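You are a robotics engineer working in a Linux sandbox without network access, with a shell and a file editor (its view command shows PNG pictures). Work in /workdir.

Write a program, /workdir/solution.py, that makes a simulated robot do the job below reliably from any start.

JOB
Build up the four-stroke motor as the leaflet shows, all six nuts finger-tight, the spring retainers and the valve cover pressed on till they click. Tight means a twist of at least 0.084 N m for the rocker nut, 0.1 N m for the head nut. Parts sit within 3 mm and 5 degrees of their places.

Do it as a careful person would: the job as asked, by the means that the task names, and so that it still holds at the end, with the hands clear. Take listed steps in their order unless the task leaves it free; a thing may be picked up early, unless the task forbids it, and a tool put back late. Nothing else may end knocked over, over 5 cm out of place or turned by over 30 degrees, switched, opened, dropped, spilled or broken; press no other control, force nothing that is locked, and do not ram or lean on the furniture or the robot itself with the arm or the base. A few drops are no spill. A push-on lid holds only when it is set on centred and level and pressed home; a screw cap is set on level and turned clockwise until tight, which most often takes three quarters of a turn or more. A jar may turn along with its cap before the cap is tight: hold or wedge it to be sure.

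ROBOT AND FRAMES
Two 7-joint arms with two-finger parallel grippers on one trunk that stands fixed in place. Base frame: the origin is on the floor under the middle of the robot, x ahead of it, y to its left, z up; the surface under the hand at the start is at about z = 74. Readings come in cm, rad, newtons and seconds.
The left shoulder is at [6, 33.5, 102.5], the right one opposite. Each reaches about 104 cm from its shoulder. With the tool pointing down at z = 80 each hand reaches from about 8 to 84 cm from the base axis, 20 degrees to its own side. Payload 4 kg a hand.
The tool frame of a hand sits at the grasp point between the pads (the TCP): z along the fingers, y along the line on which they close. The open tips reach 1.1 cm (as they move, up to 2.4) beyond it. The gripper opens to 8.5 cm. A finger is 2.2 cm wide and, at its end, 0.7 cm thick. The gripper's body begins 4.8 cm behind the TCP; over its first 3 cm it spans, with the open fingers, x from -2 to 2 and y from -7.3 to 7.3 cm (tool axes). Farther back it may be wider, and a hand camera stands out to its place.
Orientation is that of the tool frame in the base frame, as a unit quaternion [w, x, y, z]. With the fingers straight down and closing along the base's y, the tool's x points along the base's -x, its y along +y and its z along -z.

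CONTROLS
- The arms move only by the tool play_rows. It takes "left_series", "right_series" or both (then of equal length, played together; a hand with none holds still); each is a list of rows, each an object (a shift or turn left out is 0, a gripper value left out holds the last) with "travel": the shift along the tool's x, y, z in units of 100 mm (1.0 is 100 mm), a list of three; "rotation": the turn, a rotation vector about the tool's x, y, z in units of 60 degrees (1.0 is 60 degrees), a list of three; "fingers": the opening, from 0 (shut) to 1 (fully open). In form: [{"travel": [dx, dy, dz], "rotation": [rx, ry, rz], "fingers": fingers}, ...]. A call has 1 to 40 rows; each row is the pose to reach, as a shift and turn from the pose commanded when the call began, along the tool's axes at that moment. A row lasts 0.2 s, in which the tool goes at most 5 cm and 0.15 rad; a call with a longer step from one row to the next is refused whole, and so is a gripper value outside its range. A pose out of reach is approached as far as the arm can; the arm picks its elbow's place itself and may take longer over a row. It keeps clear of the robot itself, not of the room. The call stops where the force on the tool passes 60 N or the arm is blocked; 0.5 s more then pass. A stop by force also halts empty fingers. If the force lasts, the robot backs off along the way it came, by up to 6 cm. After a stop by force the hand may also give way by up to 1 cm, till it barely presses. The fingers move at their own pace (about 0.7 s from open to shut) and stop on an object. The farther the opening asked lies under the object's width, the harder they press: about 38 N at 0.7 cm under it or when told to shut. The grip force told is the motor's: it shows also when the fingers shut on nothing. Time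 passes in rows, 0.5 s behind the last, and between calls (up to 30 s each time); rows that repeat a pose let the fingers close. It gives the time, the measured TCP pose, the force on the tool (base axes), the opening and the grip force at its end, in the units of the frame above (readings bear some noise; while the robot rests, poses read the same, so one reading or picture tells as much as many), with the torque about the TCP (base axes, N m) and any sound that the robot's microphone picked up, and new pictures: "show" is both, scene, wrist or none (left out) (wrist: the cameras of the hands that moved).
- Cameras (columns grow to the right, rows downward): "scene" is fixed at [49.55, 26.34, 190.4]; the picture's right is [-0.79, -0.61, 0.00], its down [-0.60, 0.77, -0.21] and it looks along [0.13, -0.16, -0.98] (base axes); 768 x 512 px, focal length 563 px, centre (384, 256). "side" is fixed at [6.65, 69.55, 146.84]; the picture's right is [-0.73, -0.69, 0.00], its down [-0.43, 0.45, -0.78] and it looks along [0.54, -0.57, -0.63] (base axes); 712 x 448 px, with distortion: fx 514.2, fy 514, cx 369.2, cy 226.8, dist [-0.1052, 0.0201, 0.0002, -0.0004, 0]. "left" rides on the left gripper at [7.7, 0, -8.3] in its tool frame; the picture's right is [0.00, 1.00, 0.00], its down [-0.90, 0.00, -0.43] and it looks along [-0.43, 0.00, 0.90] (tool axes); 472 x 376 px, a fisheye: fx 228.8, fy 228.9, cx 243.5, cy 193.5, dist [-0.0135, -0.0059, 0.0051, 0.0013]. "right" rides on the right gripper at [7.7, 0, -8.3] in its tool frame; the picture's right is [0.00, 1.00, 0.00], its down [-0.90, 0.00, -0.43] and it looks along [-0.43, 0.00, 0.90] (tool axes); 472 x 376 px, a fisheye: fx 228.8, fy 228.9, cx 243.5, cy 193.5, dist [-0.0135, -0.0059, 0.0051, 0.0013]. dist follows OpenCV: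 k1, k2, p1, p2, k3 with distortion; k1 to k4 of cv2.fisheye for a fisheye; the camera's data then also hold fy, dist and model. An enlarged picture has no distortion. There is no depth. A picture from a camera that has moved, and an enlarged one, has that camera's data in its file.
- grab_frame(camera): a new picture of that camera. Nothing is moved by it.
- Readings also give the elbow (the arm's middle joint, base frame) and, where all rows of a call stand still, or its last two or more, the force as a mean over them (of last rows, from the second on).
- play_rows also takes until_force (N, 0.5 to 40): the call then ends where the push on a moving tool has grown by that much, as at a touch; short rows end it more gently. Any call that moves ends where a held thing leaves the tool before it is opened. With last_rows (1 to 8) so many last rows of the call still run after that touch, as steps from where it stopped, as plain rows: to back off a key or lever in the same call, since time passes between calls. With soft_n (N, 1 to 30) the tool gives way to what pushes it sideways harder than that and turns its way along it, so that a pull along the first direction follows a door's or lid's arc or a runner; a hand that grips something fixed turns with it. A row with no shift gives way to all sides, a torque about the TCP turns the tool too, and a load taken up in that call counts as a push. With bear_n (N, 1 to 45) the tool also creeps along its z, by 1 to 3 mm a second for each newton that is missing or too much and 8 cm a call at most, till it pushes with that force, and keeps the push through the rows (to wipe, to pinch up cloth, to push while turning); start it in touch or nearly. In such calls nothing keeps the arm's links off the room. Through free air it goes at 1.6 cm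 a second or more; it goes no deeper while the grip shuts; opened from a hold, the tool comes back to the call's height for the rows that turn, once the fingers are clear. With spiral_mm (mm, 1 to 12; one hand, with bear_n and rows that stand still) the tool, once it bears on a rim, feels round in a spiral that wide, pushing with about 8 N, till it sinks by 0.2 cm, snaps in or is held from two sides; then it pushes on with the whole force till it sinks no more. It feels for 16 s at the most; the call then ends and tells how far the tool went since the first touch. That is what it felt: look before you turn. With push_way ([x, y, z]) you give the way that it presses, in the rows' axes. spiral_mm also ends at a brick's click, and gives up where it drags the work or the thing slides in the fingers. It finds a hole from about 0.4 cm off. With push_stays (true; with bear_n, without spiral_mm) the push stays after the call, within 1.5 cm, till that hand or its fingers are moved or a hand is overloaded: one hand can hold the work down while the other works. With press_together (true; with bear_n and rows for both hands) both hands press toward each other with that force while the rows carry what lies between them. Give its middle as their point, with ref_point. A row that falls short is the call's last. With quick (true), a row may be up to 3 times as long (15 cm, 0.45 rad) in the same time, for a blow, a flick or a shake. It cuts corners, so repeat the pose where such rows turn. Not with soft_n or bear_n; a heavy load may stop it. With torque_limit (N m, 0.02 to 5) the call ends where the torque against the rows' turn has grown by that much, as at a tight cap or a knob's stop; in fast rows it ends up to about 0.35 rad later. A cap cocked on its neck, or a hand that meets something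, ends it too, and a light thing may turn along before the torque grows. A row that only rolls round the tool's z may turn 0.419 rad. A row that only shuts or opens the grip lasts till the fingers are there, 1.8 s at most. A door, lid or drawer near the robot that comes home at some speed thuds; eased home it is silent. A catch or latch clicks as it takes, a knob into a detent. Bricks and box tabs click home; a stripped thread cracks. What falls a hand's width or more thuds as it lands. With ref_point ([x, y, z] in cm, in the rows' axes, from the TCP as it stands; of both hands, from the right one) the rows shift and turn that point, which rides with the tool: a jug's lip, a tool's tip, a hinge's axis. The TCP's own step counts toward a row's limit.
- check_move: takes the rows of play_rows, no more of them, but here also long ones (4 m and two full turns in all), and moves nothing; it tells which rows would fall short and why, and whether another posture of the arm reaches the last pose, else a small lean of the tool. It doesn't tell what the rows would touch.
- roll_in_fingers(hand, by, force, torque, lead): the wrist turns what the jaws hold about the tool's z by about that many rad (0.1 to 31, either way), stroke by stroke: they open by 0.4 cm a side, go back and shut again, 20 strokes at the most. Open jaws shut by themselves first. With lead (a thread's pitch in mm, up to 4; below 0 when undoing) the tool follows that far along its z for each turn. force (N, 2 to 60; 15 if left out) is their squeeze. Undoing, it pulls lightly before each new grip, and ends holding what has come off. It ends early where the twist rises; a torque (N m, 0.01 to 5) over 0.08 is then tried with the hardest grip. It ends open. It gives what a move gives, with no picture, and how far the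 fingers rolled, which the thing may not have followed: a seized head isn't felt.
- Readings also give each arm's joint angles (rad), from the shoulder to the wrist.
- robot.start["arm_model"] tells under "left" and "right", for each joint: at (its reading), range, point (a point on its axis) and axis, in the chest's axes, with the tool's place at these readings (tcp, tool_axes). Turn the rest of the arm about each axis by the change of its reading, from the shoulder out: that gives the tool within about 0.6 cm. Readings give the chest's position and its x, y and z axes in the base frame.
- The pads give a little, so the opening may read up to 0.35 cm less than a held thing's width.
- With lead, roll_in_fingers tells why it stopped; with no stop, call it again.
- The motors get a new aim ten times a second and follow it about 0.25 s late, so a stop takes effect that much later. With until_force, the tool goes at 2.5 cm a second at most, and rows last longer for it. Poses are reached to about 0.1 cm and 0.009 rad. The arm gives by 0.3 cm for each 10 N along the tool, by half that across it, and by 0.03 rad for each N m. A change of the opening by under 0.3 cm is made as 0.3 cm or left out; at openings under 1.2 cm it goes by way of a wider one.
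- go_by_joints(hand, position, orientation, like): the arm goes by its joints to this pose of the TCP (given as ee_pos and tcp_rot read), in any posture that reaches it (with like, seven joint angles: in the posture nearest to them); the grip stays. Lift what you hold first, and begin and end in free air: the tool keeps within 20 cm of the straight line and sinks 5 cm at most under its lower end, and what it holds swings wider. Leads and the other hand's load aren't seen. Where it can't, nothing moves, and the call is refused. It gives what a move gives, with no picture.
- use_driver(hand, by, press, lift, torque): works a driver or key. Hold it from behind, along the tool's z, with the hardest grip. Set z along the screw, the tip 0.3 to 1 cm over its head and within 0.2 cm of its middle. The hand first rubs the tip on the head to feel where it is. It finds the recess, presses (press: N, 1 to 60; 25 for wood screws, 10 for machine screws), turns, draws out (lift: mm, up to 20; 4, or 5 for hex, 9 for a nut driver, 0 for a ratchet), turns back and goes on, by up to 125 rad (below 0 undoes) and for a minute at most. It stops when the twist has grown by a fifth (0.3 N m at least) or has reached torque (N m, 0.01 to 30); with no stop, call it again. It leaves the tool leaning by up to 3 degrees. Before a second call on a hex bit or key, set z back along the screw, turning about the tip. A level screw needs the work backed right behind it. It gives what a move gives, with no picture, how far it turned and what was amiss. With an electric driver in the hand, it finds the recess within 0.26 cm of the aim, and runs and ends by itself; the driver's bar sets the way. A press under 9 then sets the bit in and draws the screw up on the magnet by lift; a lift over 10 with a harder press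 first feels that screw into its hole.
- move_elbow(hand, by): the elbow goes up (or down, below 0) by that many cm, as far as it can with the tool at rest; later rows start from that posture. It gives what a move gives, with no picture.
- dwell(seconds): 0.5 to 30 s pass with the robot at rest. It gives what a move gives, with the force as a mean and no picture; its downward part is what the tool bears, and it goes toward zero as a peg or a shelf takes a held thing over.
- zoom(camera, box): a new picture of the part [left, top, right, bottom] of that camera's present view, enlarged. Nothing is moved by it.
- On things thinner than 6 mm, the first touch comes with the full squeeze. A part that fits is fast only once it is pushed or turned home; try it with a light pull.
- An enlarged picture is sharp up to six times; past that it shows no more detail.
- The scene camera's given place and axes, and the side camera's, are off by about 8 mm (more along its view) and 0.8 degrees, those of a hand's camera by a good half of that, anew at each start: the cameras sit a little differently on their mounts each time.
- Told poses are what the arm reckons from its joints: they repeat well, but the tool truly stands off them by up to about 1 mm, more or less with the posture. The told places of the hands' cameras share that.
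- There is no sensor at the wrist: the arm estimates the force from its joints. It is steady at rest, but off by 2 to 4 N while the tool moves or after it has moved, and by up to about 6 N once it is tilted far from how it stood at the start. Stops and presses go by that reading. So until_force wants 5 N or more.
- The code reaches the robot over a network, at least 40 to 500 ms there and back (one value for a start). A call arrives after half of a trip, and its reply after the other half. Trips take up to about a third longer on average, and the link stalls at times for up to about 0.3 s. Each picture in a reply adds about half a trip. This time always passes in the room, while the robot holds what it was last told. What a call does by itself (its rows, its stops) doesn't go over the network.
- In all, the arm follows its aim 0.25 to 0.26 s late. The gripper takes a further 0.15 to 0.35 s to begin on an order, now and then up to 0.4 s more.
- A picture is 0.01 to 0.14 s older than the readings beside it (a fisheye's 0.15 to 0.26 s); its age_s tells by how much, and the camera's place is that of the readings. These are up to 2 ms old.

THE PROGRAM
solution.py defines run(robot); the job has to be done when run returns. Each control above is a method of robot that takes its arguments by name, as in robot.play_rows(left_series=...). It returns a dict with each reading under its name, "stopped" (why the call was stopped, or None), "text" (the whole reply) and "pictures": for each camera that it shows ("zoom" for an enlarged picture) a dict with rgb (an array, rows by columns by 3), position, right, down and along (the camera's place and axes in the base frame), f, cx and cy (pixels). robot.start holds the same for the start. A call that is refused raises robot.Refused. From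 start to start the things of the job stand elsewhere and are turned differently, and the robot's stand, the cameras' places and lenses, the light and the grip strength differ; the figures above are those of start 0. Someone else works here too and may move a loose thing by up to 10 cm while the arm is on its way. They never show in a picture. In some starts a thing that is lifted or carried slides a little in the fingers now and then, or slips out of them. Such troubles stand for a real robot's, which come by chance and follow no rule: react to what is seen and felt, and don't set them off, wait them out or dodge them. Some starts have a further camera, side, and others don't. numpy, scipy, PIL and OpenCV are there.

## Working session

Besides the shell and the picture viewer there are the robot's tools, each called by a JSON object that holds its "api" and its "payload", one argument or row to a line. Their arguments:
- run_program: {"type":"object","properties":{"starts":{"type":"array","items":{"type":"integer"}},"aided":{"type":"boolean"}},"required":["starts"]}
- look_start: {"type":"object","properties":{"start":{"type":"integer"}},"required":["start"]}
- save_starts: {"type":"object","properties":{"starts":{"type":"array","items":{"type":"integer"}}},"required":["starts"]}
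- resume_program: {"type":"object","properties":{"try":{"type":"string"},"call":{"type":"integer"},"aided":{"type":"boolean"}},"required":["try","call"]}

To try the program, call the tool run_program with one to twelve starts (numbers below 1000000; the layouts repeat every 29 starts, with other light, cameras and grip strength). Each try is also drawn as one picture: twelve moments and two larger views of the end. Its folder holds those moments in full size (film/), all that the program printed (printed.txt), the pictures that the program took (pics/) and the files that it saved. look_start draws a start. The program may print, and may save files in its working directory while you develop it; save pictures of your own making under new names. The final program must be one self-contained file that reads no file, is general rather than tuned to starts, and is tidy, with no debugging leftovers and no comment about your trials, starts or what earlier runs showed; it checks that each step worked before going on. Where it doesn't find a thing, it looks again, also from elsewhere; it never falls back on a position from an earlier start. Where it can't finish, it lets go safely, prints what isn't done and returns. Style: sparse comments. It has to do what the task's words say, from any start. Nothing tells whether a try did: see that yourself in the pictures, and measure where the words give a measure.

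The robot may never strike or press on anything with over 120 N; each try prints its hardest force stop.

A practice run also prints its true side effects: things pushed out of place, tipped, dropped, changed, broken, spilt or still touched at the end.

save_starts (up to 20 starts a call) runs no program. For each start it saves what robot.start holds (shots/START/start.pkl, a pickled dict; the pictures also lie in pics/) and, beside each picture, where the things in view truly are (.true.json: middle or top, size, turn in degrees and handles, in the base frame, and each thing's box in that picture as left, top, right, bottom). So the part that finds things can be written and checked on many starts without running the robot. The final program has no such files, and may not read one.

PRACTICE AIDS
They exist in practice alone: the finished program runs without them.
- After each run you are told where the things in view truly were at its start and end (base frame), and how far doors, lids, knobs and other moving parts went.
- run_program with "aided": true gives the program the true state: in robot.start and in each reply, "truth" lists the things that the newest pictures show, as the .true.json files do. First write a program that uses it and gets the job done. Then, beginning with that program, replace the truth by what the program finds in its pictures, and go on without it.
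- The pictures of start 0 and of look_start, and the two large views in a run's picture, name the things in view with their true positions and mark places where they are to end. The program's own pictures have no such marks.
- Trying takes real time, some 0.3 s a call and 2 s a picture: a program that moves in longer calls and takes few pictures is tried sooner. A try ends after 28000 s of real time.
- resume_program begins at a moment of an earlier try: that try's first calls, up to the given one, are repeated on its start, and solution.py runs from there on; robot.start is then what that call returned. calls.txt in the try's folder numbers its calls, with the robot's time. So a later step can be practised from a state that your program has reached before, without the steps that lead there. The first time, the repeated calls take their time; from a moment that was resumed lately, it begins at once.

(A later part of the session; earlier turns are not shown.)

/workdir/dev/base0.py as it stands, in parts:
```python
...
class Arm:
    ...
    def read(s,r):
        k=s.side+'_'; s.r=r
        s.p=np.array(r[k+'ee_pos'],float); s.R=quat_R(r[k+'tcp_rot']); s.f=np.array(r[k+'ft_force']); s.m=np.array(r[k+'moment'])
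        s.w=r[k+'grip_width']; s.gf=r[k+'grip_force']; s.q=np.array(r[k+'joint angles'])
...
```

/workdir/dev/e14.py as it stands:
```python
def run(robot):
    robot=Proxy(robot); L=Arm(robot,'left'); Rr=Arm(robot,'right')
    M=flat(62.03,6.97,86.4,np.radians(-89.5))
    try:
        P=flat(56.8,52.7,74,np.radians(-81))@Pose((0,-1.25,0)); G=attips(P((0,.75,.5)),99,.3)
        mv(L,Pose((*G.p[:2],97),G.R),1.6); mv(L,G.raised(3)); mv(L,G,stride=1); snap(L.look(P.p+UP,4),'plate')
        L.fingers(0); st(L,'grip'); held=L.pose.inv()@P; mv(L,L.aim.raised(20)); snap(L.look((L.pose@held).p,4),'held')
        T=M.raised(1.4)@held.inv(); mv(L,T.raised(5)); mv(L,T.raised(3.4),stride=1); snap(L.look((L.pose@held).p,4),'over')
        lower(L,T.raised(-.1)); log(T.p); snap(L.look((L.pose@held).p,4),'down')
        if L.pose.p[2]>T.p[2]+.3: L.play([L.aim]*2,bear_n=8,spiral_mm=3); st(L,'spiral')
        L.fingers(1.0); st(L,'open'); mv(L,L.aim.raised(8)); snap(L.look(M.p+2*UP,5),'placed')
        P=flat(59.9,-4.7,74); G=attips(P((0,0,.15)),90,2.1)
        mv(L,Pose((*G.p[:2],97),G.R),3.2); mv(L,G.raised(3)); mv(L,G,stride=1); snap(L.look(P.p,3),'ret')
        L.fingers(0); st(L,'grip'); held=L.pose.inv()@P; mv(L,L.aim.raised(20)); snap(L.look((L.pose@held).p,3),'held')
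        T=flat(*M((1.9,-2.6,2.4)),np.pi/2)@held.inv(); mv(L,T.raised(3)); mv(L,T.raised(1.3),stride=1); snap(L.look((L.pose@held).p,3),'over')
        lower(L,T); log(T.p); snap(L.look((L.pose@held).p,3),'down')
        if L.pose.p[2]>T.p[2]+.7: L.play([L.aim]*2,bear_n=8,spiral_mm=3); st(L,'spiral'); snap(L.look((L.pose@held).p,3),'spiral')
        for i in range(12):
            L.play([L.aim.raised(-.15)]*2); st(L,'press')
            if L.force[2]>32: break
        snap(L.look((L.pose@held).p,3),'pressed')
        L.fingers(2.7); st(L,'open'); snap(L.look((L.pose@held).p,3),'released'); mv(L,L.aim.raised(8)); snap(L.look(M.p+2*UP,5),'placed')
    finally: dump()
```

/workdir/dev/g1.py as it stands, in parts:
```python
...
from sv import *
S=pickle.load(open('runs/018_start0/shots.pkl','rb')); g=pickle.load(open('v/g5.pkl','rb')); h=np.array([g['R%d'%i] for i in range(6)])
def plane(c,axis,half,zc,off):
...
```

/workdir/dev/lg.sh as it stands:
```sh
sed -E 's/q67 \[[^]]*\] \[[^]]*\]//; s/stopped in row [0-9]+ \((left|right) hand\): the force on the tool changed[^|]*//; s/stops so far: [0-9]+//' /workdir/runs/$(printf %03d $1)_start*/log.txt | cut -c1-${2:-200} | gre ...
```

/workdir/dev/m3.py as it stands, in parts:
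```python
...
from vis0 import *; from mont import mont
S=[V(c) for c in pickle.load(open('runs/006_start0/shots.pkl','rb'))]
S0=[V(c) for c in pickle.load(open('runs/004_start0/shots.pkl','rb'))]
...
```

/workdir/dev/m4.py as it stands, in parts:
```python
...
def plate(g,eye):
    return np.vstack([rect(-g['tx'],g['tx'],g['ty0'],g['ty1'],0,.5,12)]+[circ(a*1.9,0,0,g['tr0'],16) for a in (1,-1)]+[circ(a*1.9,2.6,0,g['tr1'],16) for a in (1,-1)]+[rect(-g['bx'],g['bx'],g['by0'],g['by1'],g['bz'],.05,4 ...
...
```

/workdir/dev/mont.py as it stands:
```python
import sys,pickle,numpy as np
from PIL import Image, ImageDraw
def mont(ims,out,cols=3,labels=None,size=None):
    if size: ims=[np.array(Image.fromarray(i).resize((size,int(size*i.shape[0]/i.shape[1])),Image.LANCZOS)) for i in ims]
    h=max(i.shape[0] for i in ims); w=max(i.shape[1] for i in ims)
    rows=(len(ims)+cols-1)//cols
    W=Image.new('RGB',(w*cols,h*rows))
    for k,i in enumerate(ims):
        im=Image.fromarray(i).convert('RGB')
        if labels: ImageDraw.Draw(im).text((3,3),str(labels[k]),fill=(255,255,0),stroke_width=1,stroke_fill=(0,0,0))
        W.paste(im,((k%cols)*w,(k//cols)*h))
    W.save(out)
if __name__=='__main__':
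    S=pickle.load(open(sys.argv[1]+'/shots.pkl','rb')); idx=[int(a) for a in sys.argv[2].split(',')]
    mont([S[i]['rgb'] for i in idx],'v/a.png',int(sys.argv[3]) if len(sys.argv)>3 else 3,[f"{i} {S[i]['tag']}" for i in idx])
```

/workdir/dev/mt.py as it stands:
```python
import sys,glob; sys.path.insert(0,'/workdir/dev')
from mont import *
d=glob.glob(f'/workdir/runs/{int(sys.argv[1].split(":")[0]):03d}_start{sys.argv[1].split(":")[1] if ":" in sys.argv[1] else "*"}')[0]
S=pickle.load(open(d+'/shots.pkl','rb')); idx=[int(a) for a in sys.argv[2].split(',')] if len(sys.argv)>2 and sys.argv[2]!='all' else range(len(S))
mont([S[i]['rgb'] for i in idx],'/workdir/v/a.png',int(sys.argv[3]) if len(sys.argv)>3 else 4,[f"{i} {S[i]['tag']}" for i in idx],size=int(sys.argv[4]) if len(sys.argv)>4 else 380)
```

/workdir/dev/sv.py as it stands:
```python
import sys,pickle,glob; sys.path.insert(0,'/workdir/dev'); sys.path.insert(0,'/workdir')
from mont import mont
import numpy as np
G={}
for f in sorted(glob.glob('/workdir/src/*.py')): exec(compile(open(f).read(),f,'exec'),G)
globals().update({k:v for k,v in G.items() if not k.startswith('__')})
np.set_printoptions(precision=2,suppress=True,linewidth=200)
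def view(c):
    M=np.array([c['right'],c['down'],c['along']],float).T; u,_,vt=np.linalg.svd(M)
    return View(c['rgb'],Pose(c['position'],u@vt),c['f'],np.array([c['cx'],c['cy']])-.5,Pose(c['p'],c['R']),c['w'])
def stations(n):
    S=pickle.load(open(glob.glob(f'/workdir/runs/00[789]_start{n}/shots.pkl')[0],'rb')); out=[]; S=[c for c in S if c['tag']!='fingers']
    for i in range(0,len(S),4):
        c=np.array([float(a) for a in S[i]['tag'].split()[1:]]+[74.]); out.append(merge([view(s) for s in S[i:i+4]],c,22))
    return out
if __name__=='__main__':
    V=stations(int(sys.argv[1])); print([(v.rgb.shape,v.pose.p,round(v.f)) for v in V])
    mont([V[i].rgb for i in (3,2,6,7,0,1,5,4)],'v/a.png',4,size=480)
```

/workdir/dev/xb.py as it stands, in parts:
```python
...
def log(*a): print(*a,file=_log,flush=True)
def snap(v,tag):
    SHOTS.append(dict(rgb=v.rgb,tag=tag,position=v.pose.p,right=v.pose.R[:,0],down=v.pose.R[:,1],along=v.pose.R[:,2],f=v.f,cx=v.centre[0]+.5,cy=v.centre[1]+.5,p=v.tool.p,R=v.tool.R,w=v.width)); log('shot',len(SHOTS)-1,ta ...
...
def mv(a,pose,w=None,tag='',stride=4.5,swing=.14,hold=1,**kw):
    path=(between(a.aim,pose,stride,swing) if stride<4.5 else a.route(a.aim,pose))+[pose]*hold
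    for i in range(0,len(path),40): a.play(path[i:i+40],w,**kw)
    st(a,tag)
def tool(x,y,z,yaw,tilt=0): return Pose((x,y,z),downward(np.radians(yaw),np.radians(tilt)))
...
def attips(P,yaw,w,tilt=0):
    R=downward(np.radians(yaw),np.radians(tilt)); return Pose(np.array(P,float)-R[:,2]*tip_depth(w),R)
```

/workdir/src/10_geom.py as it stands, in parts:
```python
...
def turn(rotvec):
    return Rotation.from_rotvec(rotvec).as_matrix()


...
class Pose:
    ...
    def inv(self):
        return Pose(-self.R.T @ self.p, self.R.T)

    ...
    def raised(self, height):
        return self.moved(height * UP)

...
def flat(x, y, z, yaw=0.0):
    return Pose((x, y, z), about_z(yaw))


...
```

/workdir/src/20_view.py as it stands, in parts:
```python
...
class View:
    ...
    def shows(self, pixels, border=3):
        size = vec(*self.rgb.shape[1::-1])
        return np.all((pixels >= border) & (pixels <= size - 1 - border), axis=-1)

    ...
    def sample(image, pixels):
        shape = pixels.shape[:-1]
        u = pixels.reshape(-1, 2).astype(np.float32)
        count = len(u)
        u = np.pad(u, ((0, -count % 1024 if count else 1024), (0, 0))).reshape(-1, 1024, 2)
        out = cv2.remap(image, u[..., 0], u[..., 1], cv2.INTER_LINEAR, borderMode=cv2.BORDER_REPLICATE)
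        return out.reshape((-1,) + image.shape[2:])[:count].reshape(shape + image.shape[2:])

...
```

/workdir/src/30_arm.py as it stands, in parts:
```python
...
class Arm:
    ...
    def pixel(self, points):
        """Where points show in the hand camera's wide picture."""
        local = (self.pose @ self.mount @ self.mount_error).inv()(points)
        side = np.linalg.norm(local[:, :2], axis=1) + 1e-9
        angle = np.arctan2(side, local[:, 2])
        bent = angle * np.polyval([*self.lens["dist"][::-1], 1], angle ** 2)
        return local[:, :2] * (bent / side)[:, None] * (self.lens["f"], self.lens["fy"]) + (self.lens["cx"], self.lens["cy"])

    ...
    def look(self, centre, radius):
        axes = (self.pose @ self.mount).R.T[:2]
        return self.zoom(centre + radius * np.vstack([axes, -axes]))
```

View /workdir/v/a.png

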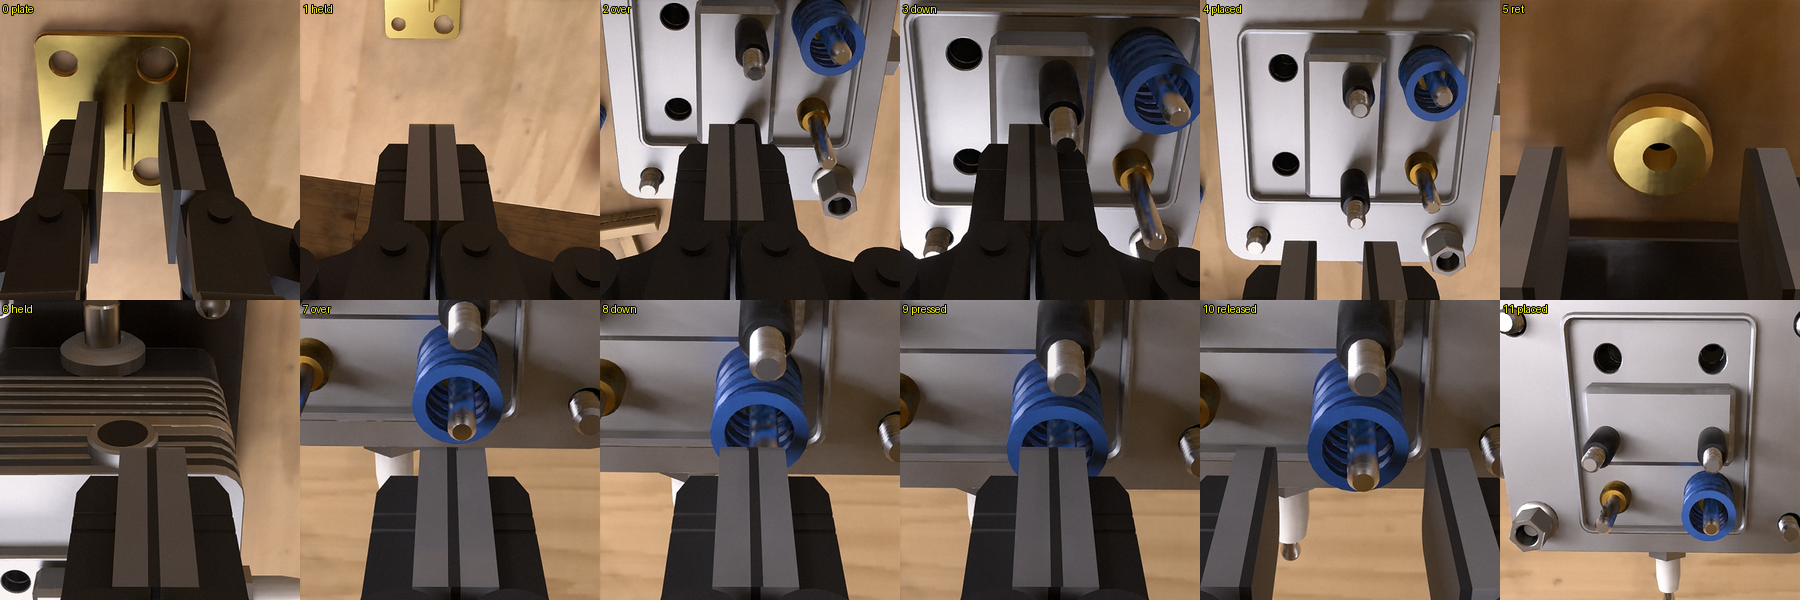

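```bash
cd /workdir && sed -n 1,12p runs/019_start0/log.txt | cut -c1-330; grep -n "" runs/019_start0/calls.txt | sed -n 182,192p; ls runs/019_start0 runs/019_start0/film | head -30
```

```text
 l p [56.32 52.59 97.11] f [-0.4  0.8  0.6] w 1.6 0.0 q67 [1.302 1.578] [59.514  1.271  1.772]   time_s: 312.1 | stops so far: 1
 l p [56.27 52.61 80.03] f [0.7 0.7 1.1] w 1.6 0.1 q67 [0.888 1.497] [54.299  0.84   1.772]   time_s: 313.7 | stops so far: 1
 l p [56.24 52.6  76.99] f [0.8 0.  2.1] w 1.6 0.1 q67 [0.822 1.482] [53.873  0.773  1.772]   time_s: 315.0 | stops so far: 1
shot 0 plate
grip l p [56.26 52.6  77.09] f [0.9 0.3 2.4] w 0.28 32.9 q67 [0.824 1.482] [53.878  0.775  1.767]   time_s: 316.3 | stops so far: 1
 l p [56.32 52.66 91.84] f [-0.2 -0.1  1. ] w 0.0 30.0 q67 [1.162 1.557] [57.443  1.129  1.769] stopped in row 4 ( NA time_s: 317.8 | stops so far: 1 | stopped in row 4 (left hand): the held thing left the tool; the commanded pose is now the measured one
shot 1 held
 l p [62.71  6.94 95.94] f [ 1.3 -0.9  2.4] w 0.0 30.5 q67 [1.47 0.96] [67.113  1.449  1.117]   time_s: 321.0 | stops so far: 1
 l p [62.62  6.91 94.25] f [ 0.9 -1.6  2.2] w 0.0 30.3 q67 [1.424 0.953] [66.507  1.403  1.115]   time_s: 322.2 | stops so far: 1
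shot 2 over
lower l p [62.7   7.   90.75] f [0.6 1.4 0.5] w 0.0 30.2 q67 [1.335 0.941] [65.424  1.313  1.116]   time_s: 327.7 | stops so far: 1
[62.731  6.962 90.89 ]
182:182 312.1 s play_rows
183:183 313.7 s play_rows
184:184 315.0 s play_rows
185:185 315.1 s zoom
186:186 316.3 s play_rows
187:187 317.8 s play_rows
188:188 317.9 s zoom
189:189 321.0 s play_rows
190:190 322.2 s play_rows
191:191 322.2 s zoom
192:192 327.7 s play_rows
runs/019_start0:
calls.txt
film
film.png
log.txt
pics
printed.txt
shots.pkl
solution.py

runs/019_start0/film:
00_224s.png
01_236s.png
02_249s.png
03_263s.png
04_278s.png
05_293s.png
06_293s.png
07_309s.png
08_309s.png
09_328s.png
10_345s.png
11_361s.png
```

```bash
cd /workdir && python3 - <<'E'
s=open('dev/e14.py').read()
s=s.replace("flat(56.8,52.7,74","flat(56.62,52.7,74").replace("G=attips(P((0,0,.15)),90,2.1)","G=attips(P((0,0,.15)),90,2.1,-20); G=Pose(G.p+(0,.3,.3),G.R)")
s=s.replace("mv(L,L.aim.raised(20)); snap(L.look((L.pose@held).p,4),'held')","mv(L,L.aim.raised(20),tag='lift'); snap(L.look((L.pose@held).p,4),'held')")
open('dev/e14.py','w').write(s)
E
cat src/10_geom.py src/20_view.py src/30_arm.py dev/xb.py dev/e14.py > solution.py
```

```text
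(no output)
```

{"api": "resume_program", "payload": {
  "try": "runs/019_start0",
  "call": 187
}}

```text
start 0: the program crashed; ended at 358 s after 32 calls; force stops 0; side effects: none; picture: runs/020_start0/film.png
truly, at the start (base frame, cm): head gasket middle [69.7, 30.0, 75.7], turned -77.0 degrees; cylinder head middle [51.6, 23.4, 77.7], turned 83.0 degrees; guide plate middle [55.1, 46.3, 74.8], turned -82.0 degrees; push rod middle [71.9, -12.5, 80.1], turned -82.0 degrees; blue valve spring middle [71.9, 16.7, 75.2], turned 153.0 degrees; rocker arm middle [85.6, -32.7, 74.6], turned 66.0 degrees; push rod middle [72.5, -17.4, 80.1], turned -82.0 degrees; blue valve spring middle [50.5, -3.0, 75.2], turned -116.0 degrees; rocker arm middle [68.3, -5.7, 74.6], turned 33.0 degrees; head nut middle [48.4, 9.9, 74.8], turned -88.0 degrees; head nut middle [69.5, -31.4, 74.8], turned -179.0 degrees; head nut middle [56.2, -14.4, 74.8], turned -137.0 degrees; head nut middle [65.5, -27.4, 74.8], turned -33.0 degrees; spring retainer middle [59.9, -4.7, 74.4], turned -122.0 degrees; spring retainer middle [43.6, -25.6, 74.4], turned 135.0 degrees; rocker nut middle [70.2, 3.5, 74.6], turned 12.0 degrees
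truly, at the end (base frame, cm): cylinder head middle [60.3, 7.0, 87.1], turned -89.0 degrees; guide plate middle [63.3, 7.0, 88.6], turned -89.0 degrees; push rod middle [71.9, -12.5, 80.1], turned -82.0 degrees; blue valve spring middle [71.9, 16.7, 75.2], turned 153.0 degrees; rocker arm middle [85.6, -32.7, 74.6], turned 66.0 degrees; push rod middle [72.5, -17.4, 80.1], turned -82.0 degrees; blue valve spring middle [59.5, 5.1, 87.6], turned -116.0 degrees; rocker arm middle [68.3, -5.7, 74.6], turned 33.0 degrees; head nut middle [58.2, 12.2, 87.2], turned -108.0 degrees; head nut middle [69.5, -31.4, 74.8], turned -179.0 degrees; head nut middle [56.2, -14.4, 74.8], turned -137.0 degrees; head nut middle [65.5, -27.4, 74.8], turned -33.0 degrees; spring retainer middle [59.9, -4.7, 74.4], turned -122.0 degrees; spring retainer middle [43.6, -25.6, 74.4], turned 135.0 degrees; rocker nut middle [70.2, 3.5, 74.6], turned 12.0 degrees; rocker nut middle [40.1, -10.8, 74.6], turned -146.0 degrees
Traceback (most recent call last):
  File "solution.py", line 366, in run
    lower(L,T); log(T.p); snap(L.look((L.pose@held).p,3),'down')
    ~~~~~^^^^^
  File "solution.py", line 347, in lower
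    f0=a.force[2]; mv(a,pose,stride=stride,until_force=force,tag=tag,hold=0)
                   ~~^^^^^^^^^^^^^^^^^^^^^^^^^^^^^^^^^^^^^^^^^^^^^^^^^^^^^^^
  File "solution.py", line 327, in mv
    for i in range(0,len(path),40): a.play(path[i:i+40],w,**kw)
                                    ~~~~~~^^^^^^^^^^^^^^^^^^^^^
  File "solution.py", line 287, in play
    reply = self.robot.play_rows(**{f"{self.side}_series": self.rows(path, width)}, **options)
Refused: row 1 steps farther than a row can; nothing moved
```

```bash
cd /workdir && sh dev/lg.sh 20; python3 dev/mt.py 20 all 6 300
```

```text
grip l p [56.18 52.63 76.98] f [ 2.2 -0.1  1.7] w 0.28 32.8    time_s: 324.7 | 
lift l p [56.07 52.59 97.01] f [ 0.  -1.1 -0.8] w 0.28 32.6    time_s: 326.5 | 
lower l p [62.83  6.97 90.74] f [-0.1 -0.5  1.8] w 0.28 32.4    time_s: 336.4 | 
[62.834  6.977 90.78 ]
open l p [62.83  6.97 90.73] f [-0.2 -0.5  1.5] w 1.0 0.1    time_s: 337.7 | 
grip l p [60.32 -3.43 88.45] f [ 0.9 -0.4  2.1] w 0.0 31.1    time_s: 344.5 | 
218 357.4 s play_rows
```

View /workdir/v/a.png

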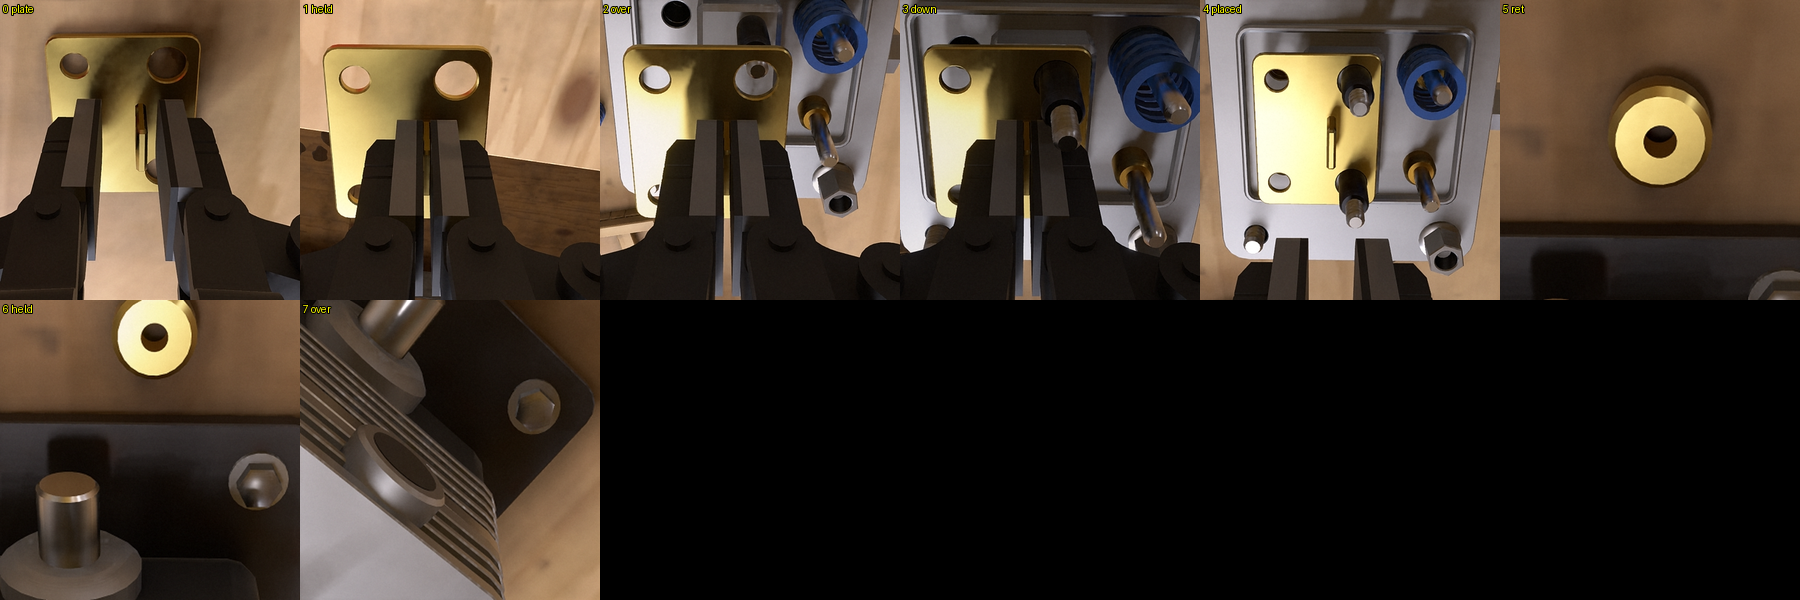

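```bash
cd /workdir
cat > dev/mos.py <<'E'
import sys; sys.path.insert(0,'/workdir/dev')
from sv import *
def mosaic(V,res=.2):
    X,Y=np.meshgrid(np.arange(98,26,-res),np.arange(64,-60,-res),indexing='ij'); P=np.stack([X,Y,0*X+74],-1)
    best=np.full(X.shape,1e9); out=np.zeros(X.shape+(3,),np.uint8)
    for v in V:
        u=v.pixel(P); c=v.sample(v.rgb,u); t=v.tool.inv()(P); d=np.hypot(X-v.pose.p[0]-4*(v.pose.p[0]>60),Y-v.pose.p[1])+1e3*~v.shows(u)
        m=d<np.minimum(best,900); out[m]=c[m]; best[m]=d[m]
    return out
if __name__=='__main__':
    ns=[int(a) for a in sys.argv[1].split(',')]
    mont([mosaic(stations(n)) for n in ns],'v/a.png',3,ns)
E
python3 dev/mos.py 0,1,2,4,5,6,7,8,9,10,11,3
```

```text
Traceback (most recent call last):
  File "/workdir/dev/mos.py", line 12, in <module>
    mont([mosaic(stations(n)) for n in ns],'v/a.png',3,ns)
                 ~~~~~~~~^^^
  File "/workdir/dev/sv.py", line 14, in stations
    c=np.array([float(a) for a in S[i]['tag'].split()[1:]]+[74.]); out.append(merge([view(s) for s in S[i:i+4]],c,22))
                                                                                     ~~~~^^^
  File "/workdir/dev/sv.py", line 10, in view
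    return View(c['rgb'],Pose(c['position'],u@vt),c['f'],np.array([c['cx'],c['cy']])-.5,Pose(c['p'],c['R']),c['w'])
                                                                                             ~^^^^^
KeyError: 'p'
```

View /workdir/v/a.png

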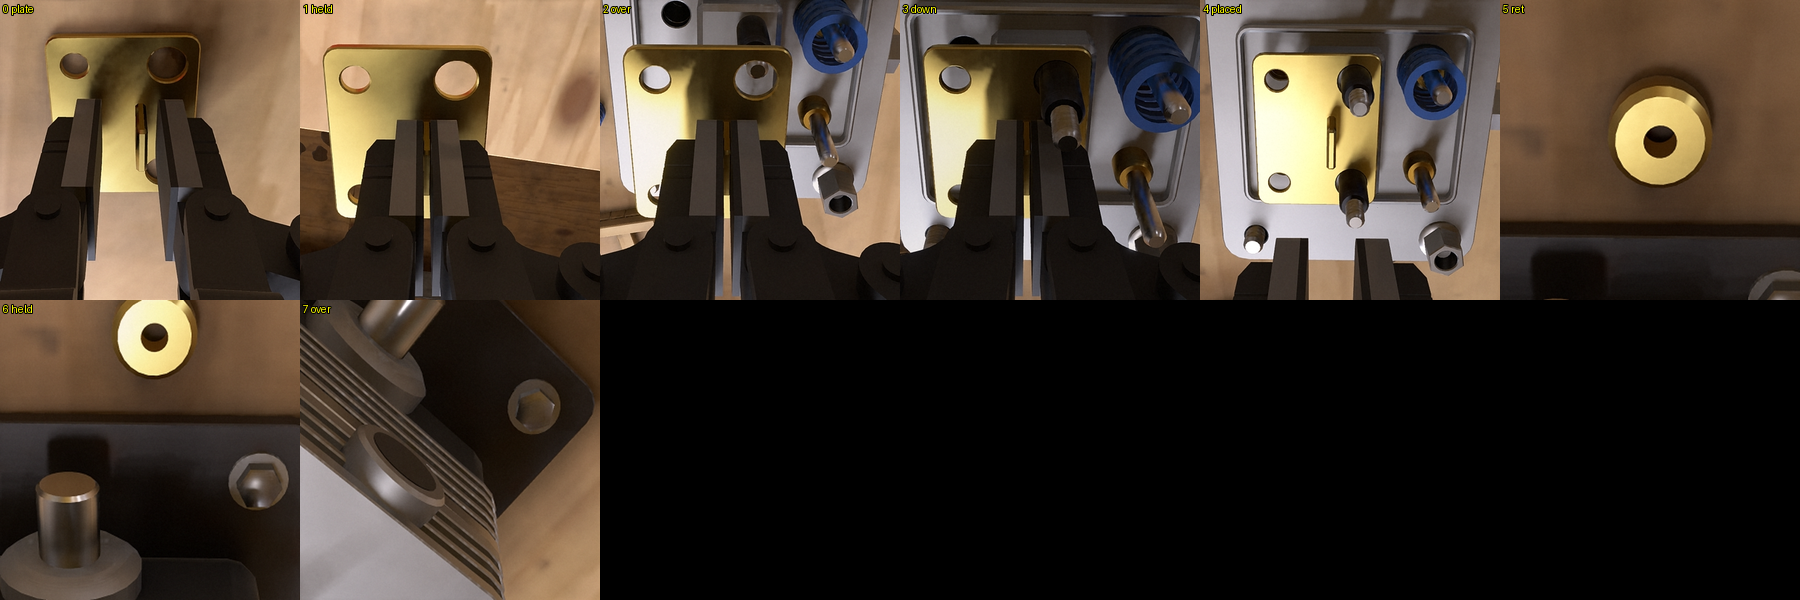

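```bash
cd /workdir && sed -i 's#runs/00\[789\]_start#runs/007_start#' dev/sv.py && python3 dev/mos.py 0,1,2,4,5,6,7,8,9,10,11,3 && echo ok
```

```text
ok
```

View /workdir/v/a.png

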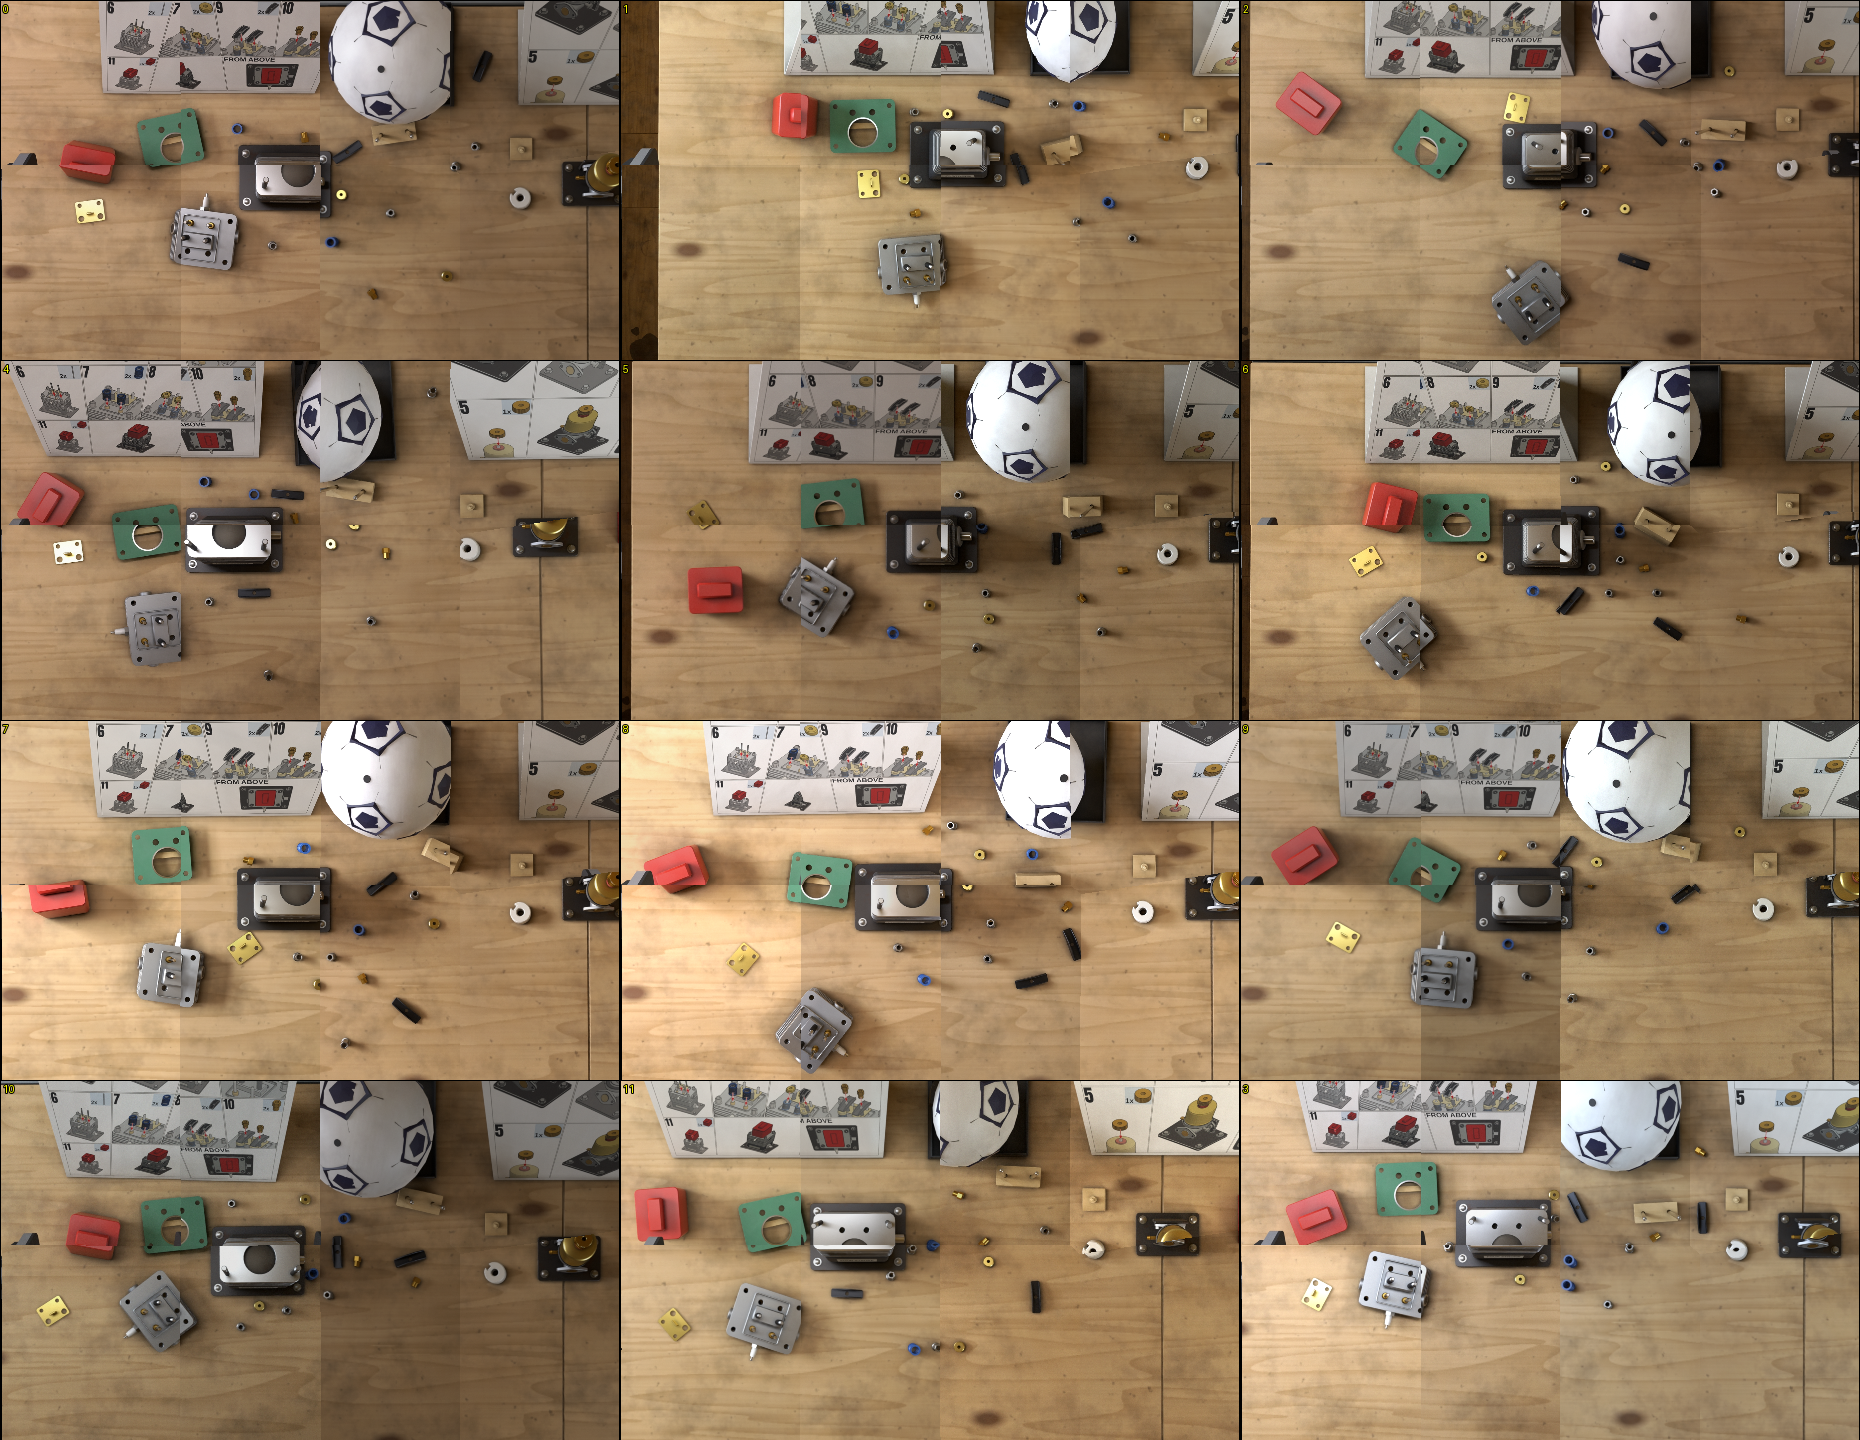

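```bash
cd /workdir && cat > dev/c1.py <<'E'
import sys; sys.path.insert(0,'/workdir/dev')
from sv import *
def feats(v):
    L=np.log(cv2.GaussianBlur(v.rgb.astype(np.float32),(0,0),1.2)+6)
    a=L[...,0]-L[...,1]; b=L[...,1]-L[...,2]; l=L[...,1]
    H,e1,e2=np.histogram2d(a.ravel(),b.ravel(),bins=40,range=((.1,.7),(.12,.9))); i,j=np.unravel_index(ndimage.gaussian_filter(H,1).argmax(),H.shape)
    m=(abs(a-e1[i])<.06)&(abs(b-e2[j])<.1); a0,b0,l0=[np.median(x[m]) for x in (a,b,l)]
    print('%.2f %.2f %.2f'%(a0,b0,l0),a[m].std(),b[m].std())
    return a-a0,b-b0,l-l0
o=[]
for n,k in ((3,6),(10,7),(8,6),(9,2)):
    v=stations(n)[k]; a,b,l=feats(v)
    f=lambda x,s: cv2.applyColorMap(np.clip(128+x/s*128,0,255).astype(np.uint8),cv2.COLORMAP_JET)[...,::-1].copy()
    o+=[v.rgb,f(a,.2),f(b,.4),f(b-a,.3)]
mont(o,'v/a.png',4,size=400)
E
python3 dev/c1.py
```

```text
0.16 0.26 4.86 0.02332211 0.029631665
0.24 0.36 4.31 0.02193257 0.033206057
0.19 0.28 5.01 0.02492248 0.042134356
0.17 0.29 4.88 0.021253167 0.03593349
```

View /workdir/v/a.png

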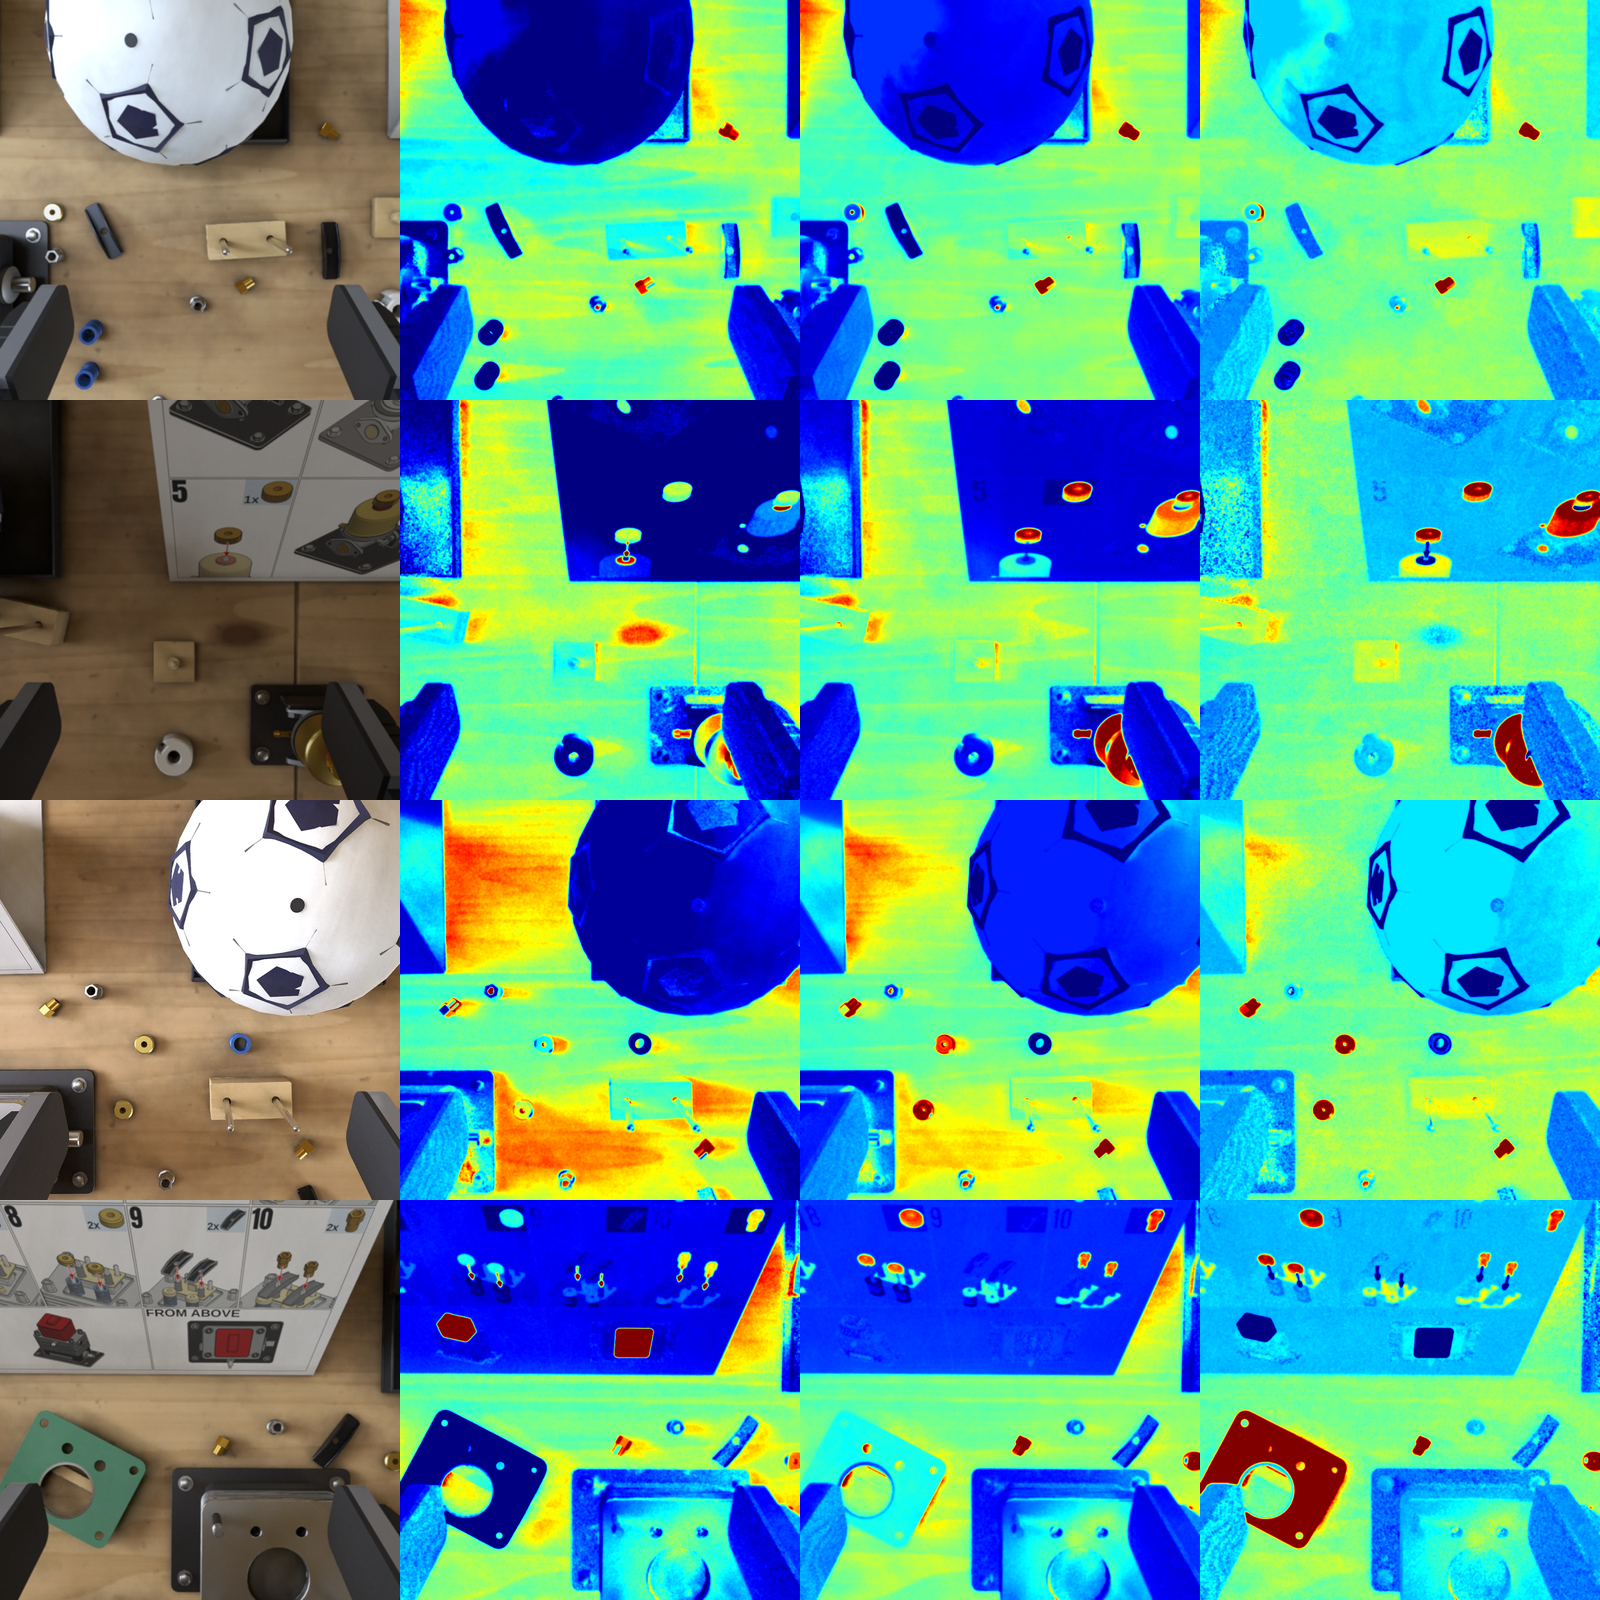

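```bash
cd /workdir && cat > dev/g2.py <<'E'
import sys; sys.path.insert(0,'/workdir/dev')
from sv import *
g=pickle.load(open('v/g5.pkl','rb'))
def cal(c):
    h=np.array([g['%s%d'%(c['side'][0].upper(),i)] for i in range(6)]); v=view(c); v.pose=v.pose@Pose(h[:3],turn(h[3:])); return v
def plane(v,F,half,n=600):
    a=(np.arange(n)-n/2)*2*half/n; A,B=np.meshgrid(a,-a); im=v.sample(v.rgb,v.pixel(F(np.stack([A,B,0*A],-1)))); im=(255*(im/255.)**.6).astype(np.uint8)
    for k in range(-20,20):
        i=int(round(k*n/2/half+n/2)); col=(255,255,0) if k==0 else (0,255,255)
        if 0<=i<n: im[::5,i]=col; im[n-1-i,::5]=col; cv2.putText(im,str(k),(i+2,10),0,.35,(255,255,0)); cv2.putText(im,str(k),(2,n-i-2),0,.35,(255,255,0))
    return im
if __name__=='__main__':
    S=pickle.load(open('runs/006_start0/shots.pkl','rb')); B=flat(62.0,6.95,74,np.radians(-89.7))
    for i in range(8): print(i,B.inv()(S[i]['position']))
    T=[c for c in pickle.load(open('runs/007_start0/shots.pkl','rb')) if c['tag']!='fingers']
    for i in (20,21,22,23,24,25,26,27): print(i,B.inv()(T[i]['position']),T[i]['tag'])
    mont([S[i]['rgb'] for i in range(8)],'v/a.png',4,size=300)
E
python3 dev/g2.py
```

```text
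0 [-0.06 -7.67 31.49]
1 [ -0.04 -15.78  26.73]
2 [-0.01 -3.42 32.03]
3 [ -7.12 -14.14  29.49]
4 [13.87 -3.23 27.51]
5 [-0.16 -3.18 32.19]
6 [ 5.17  5.01 31.78]
7 [ 0.75 -2.7  32.13]
20 [ 20.76 -10.48  40.28] sv 46 -14
21 [ 20.78 -10.47  40.28] sv 46 -14
22 [ 20.8  -10.47  40.27] sv 46 -14
23 [ 20.81 -10.47  40.26] sv 46 -14
24 [20.91 12.31 40.74] sv 76 -14
25 [20.91 12.3  40.74] sv 76 -14
26 [20.91 12.29 40.74] sv 76 -14
27 [20.91 12.29 40.74] sv 76 -14
```

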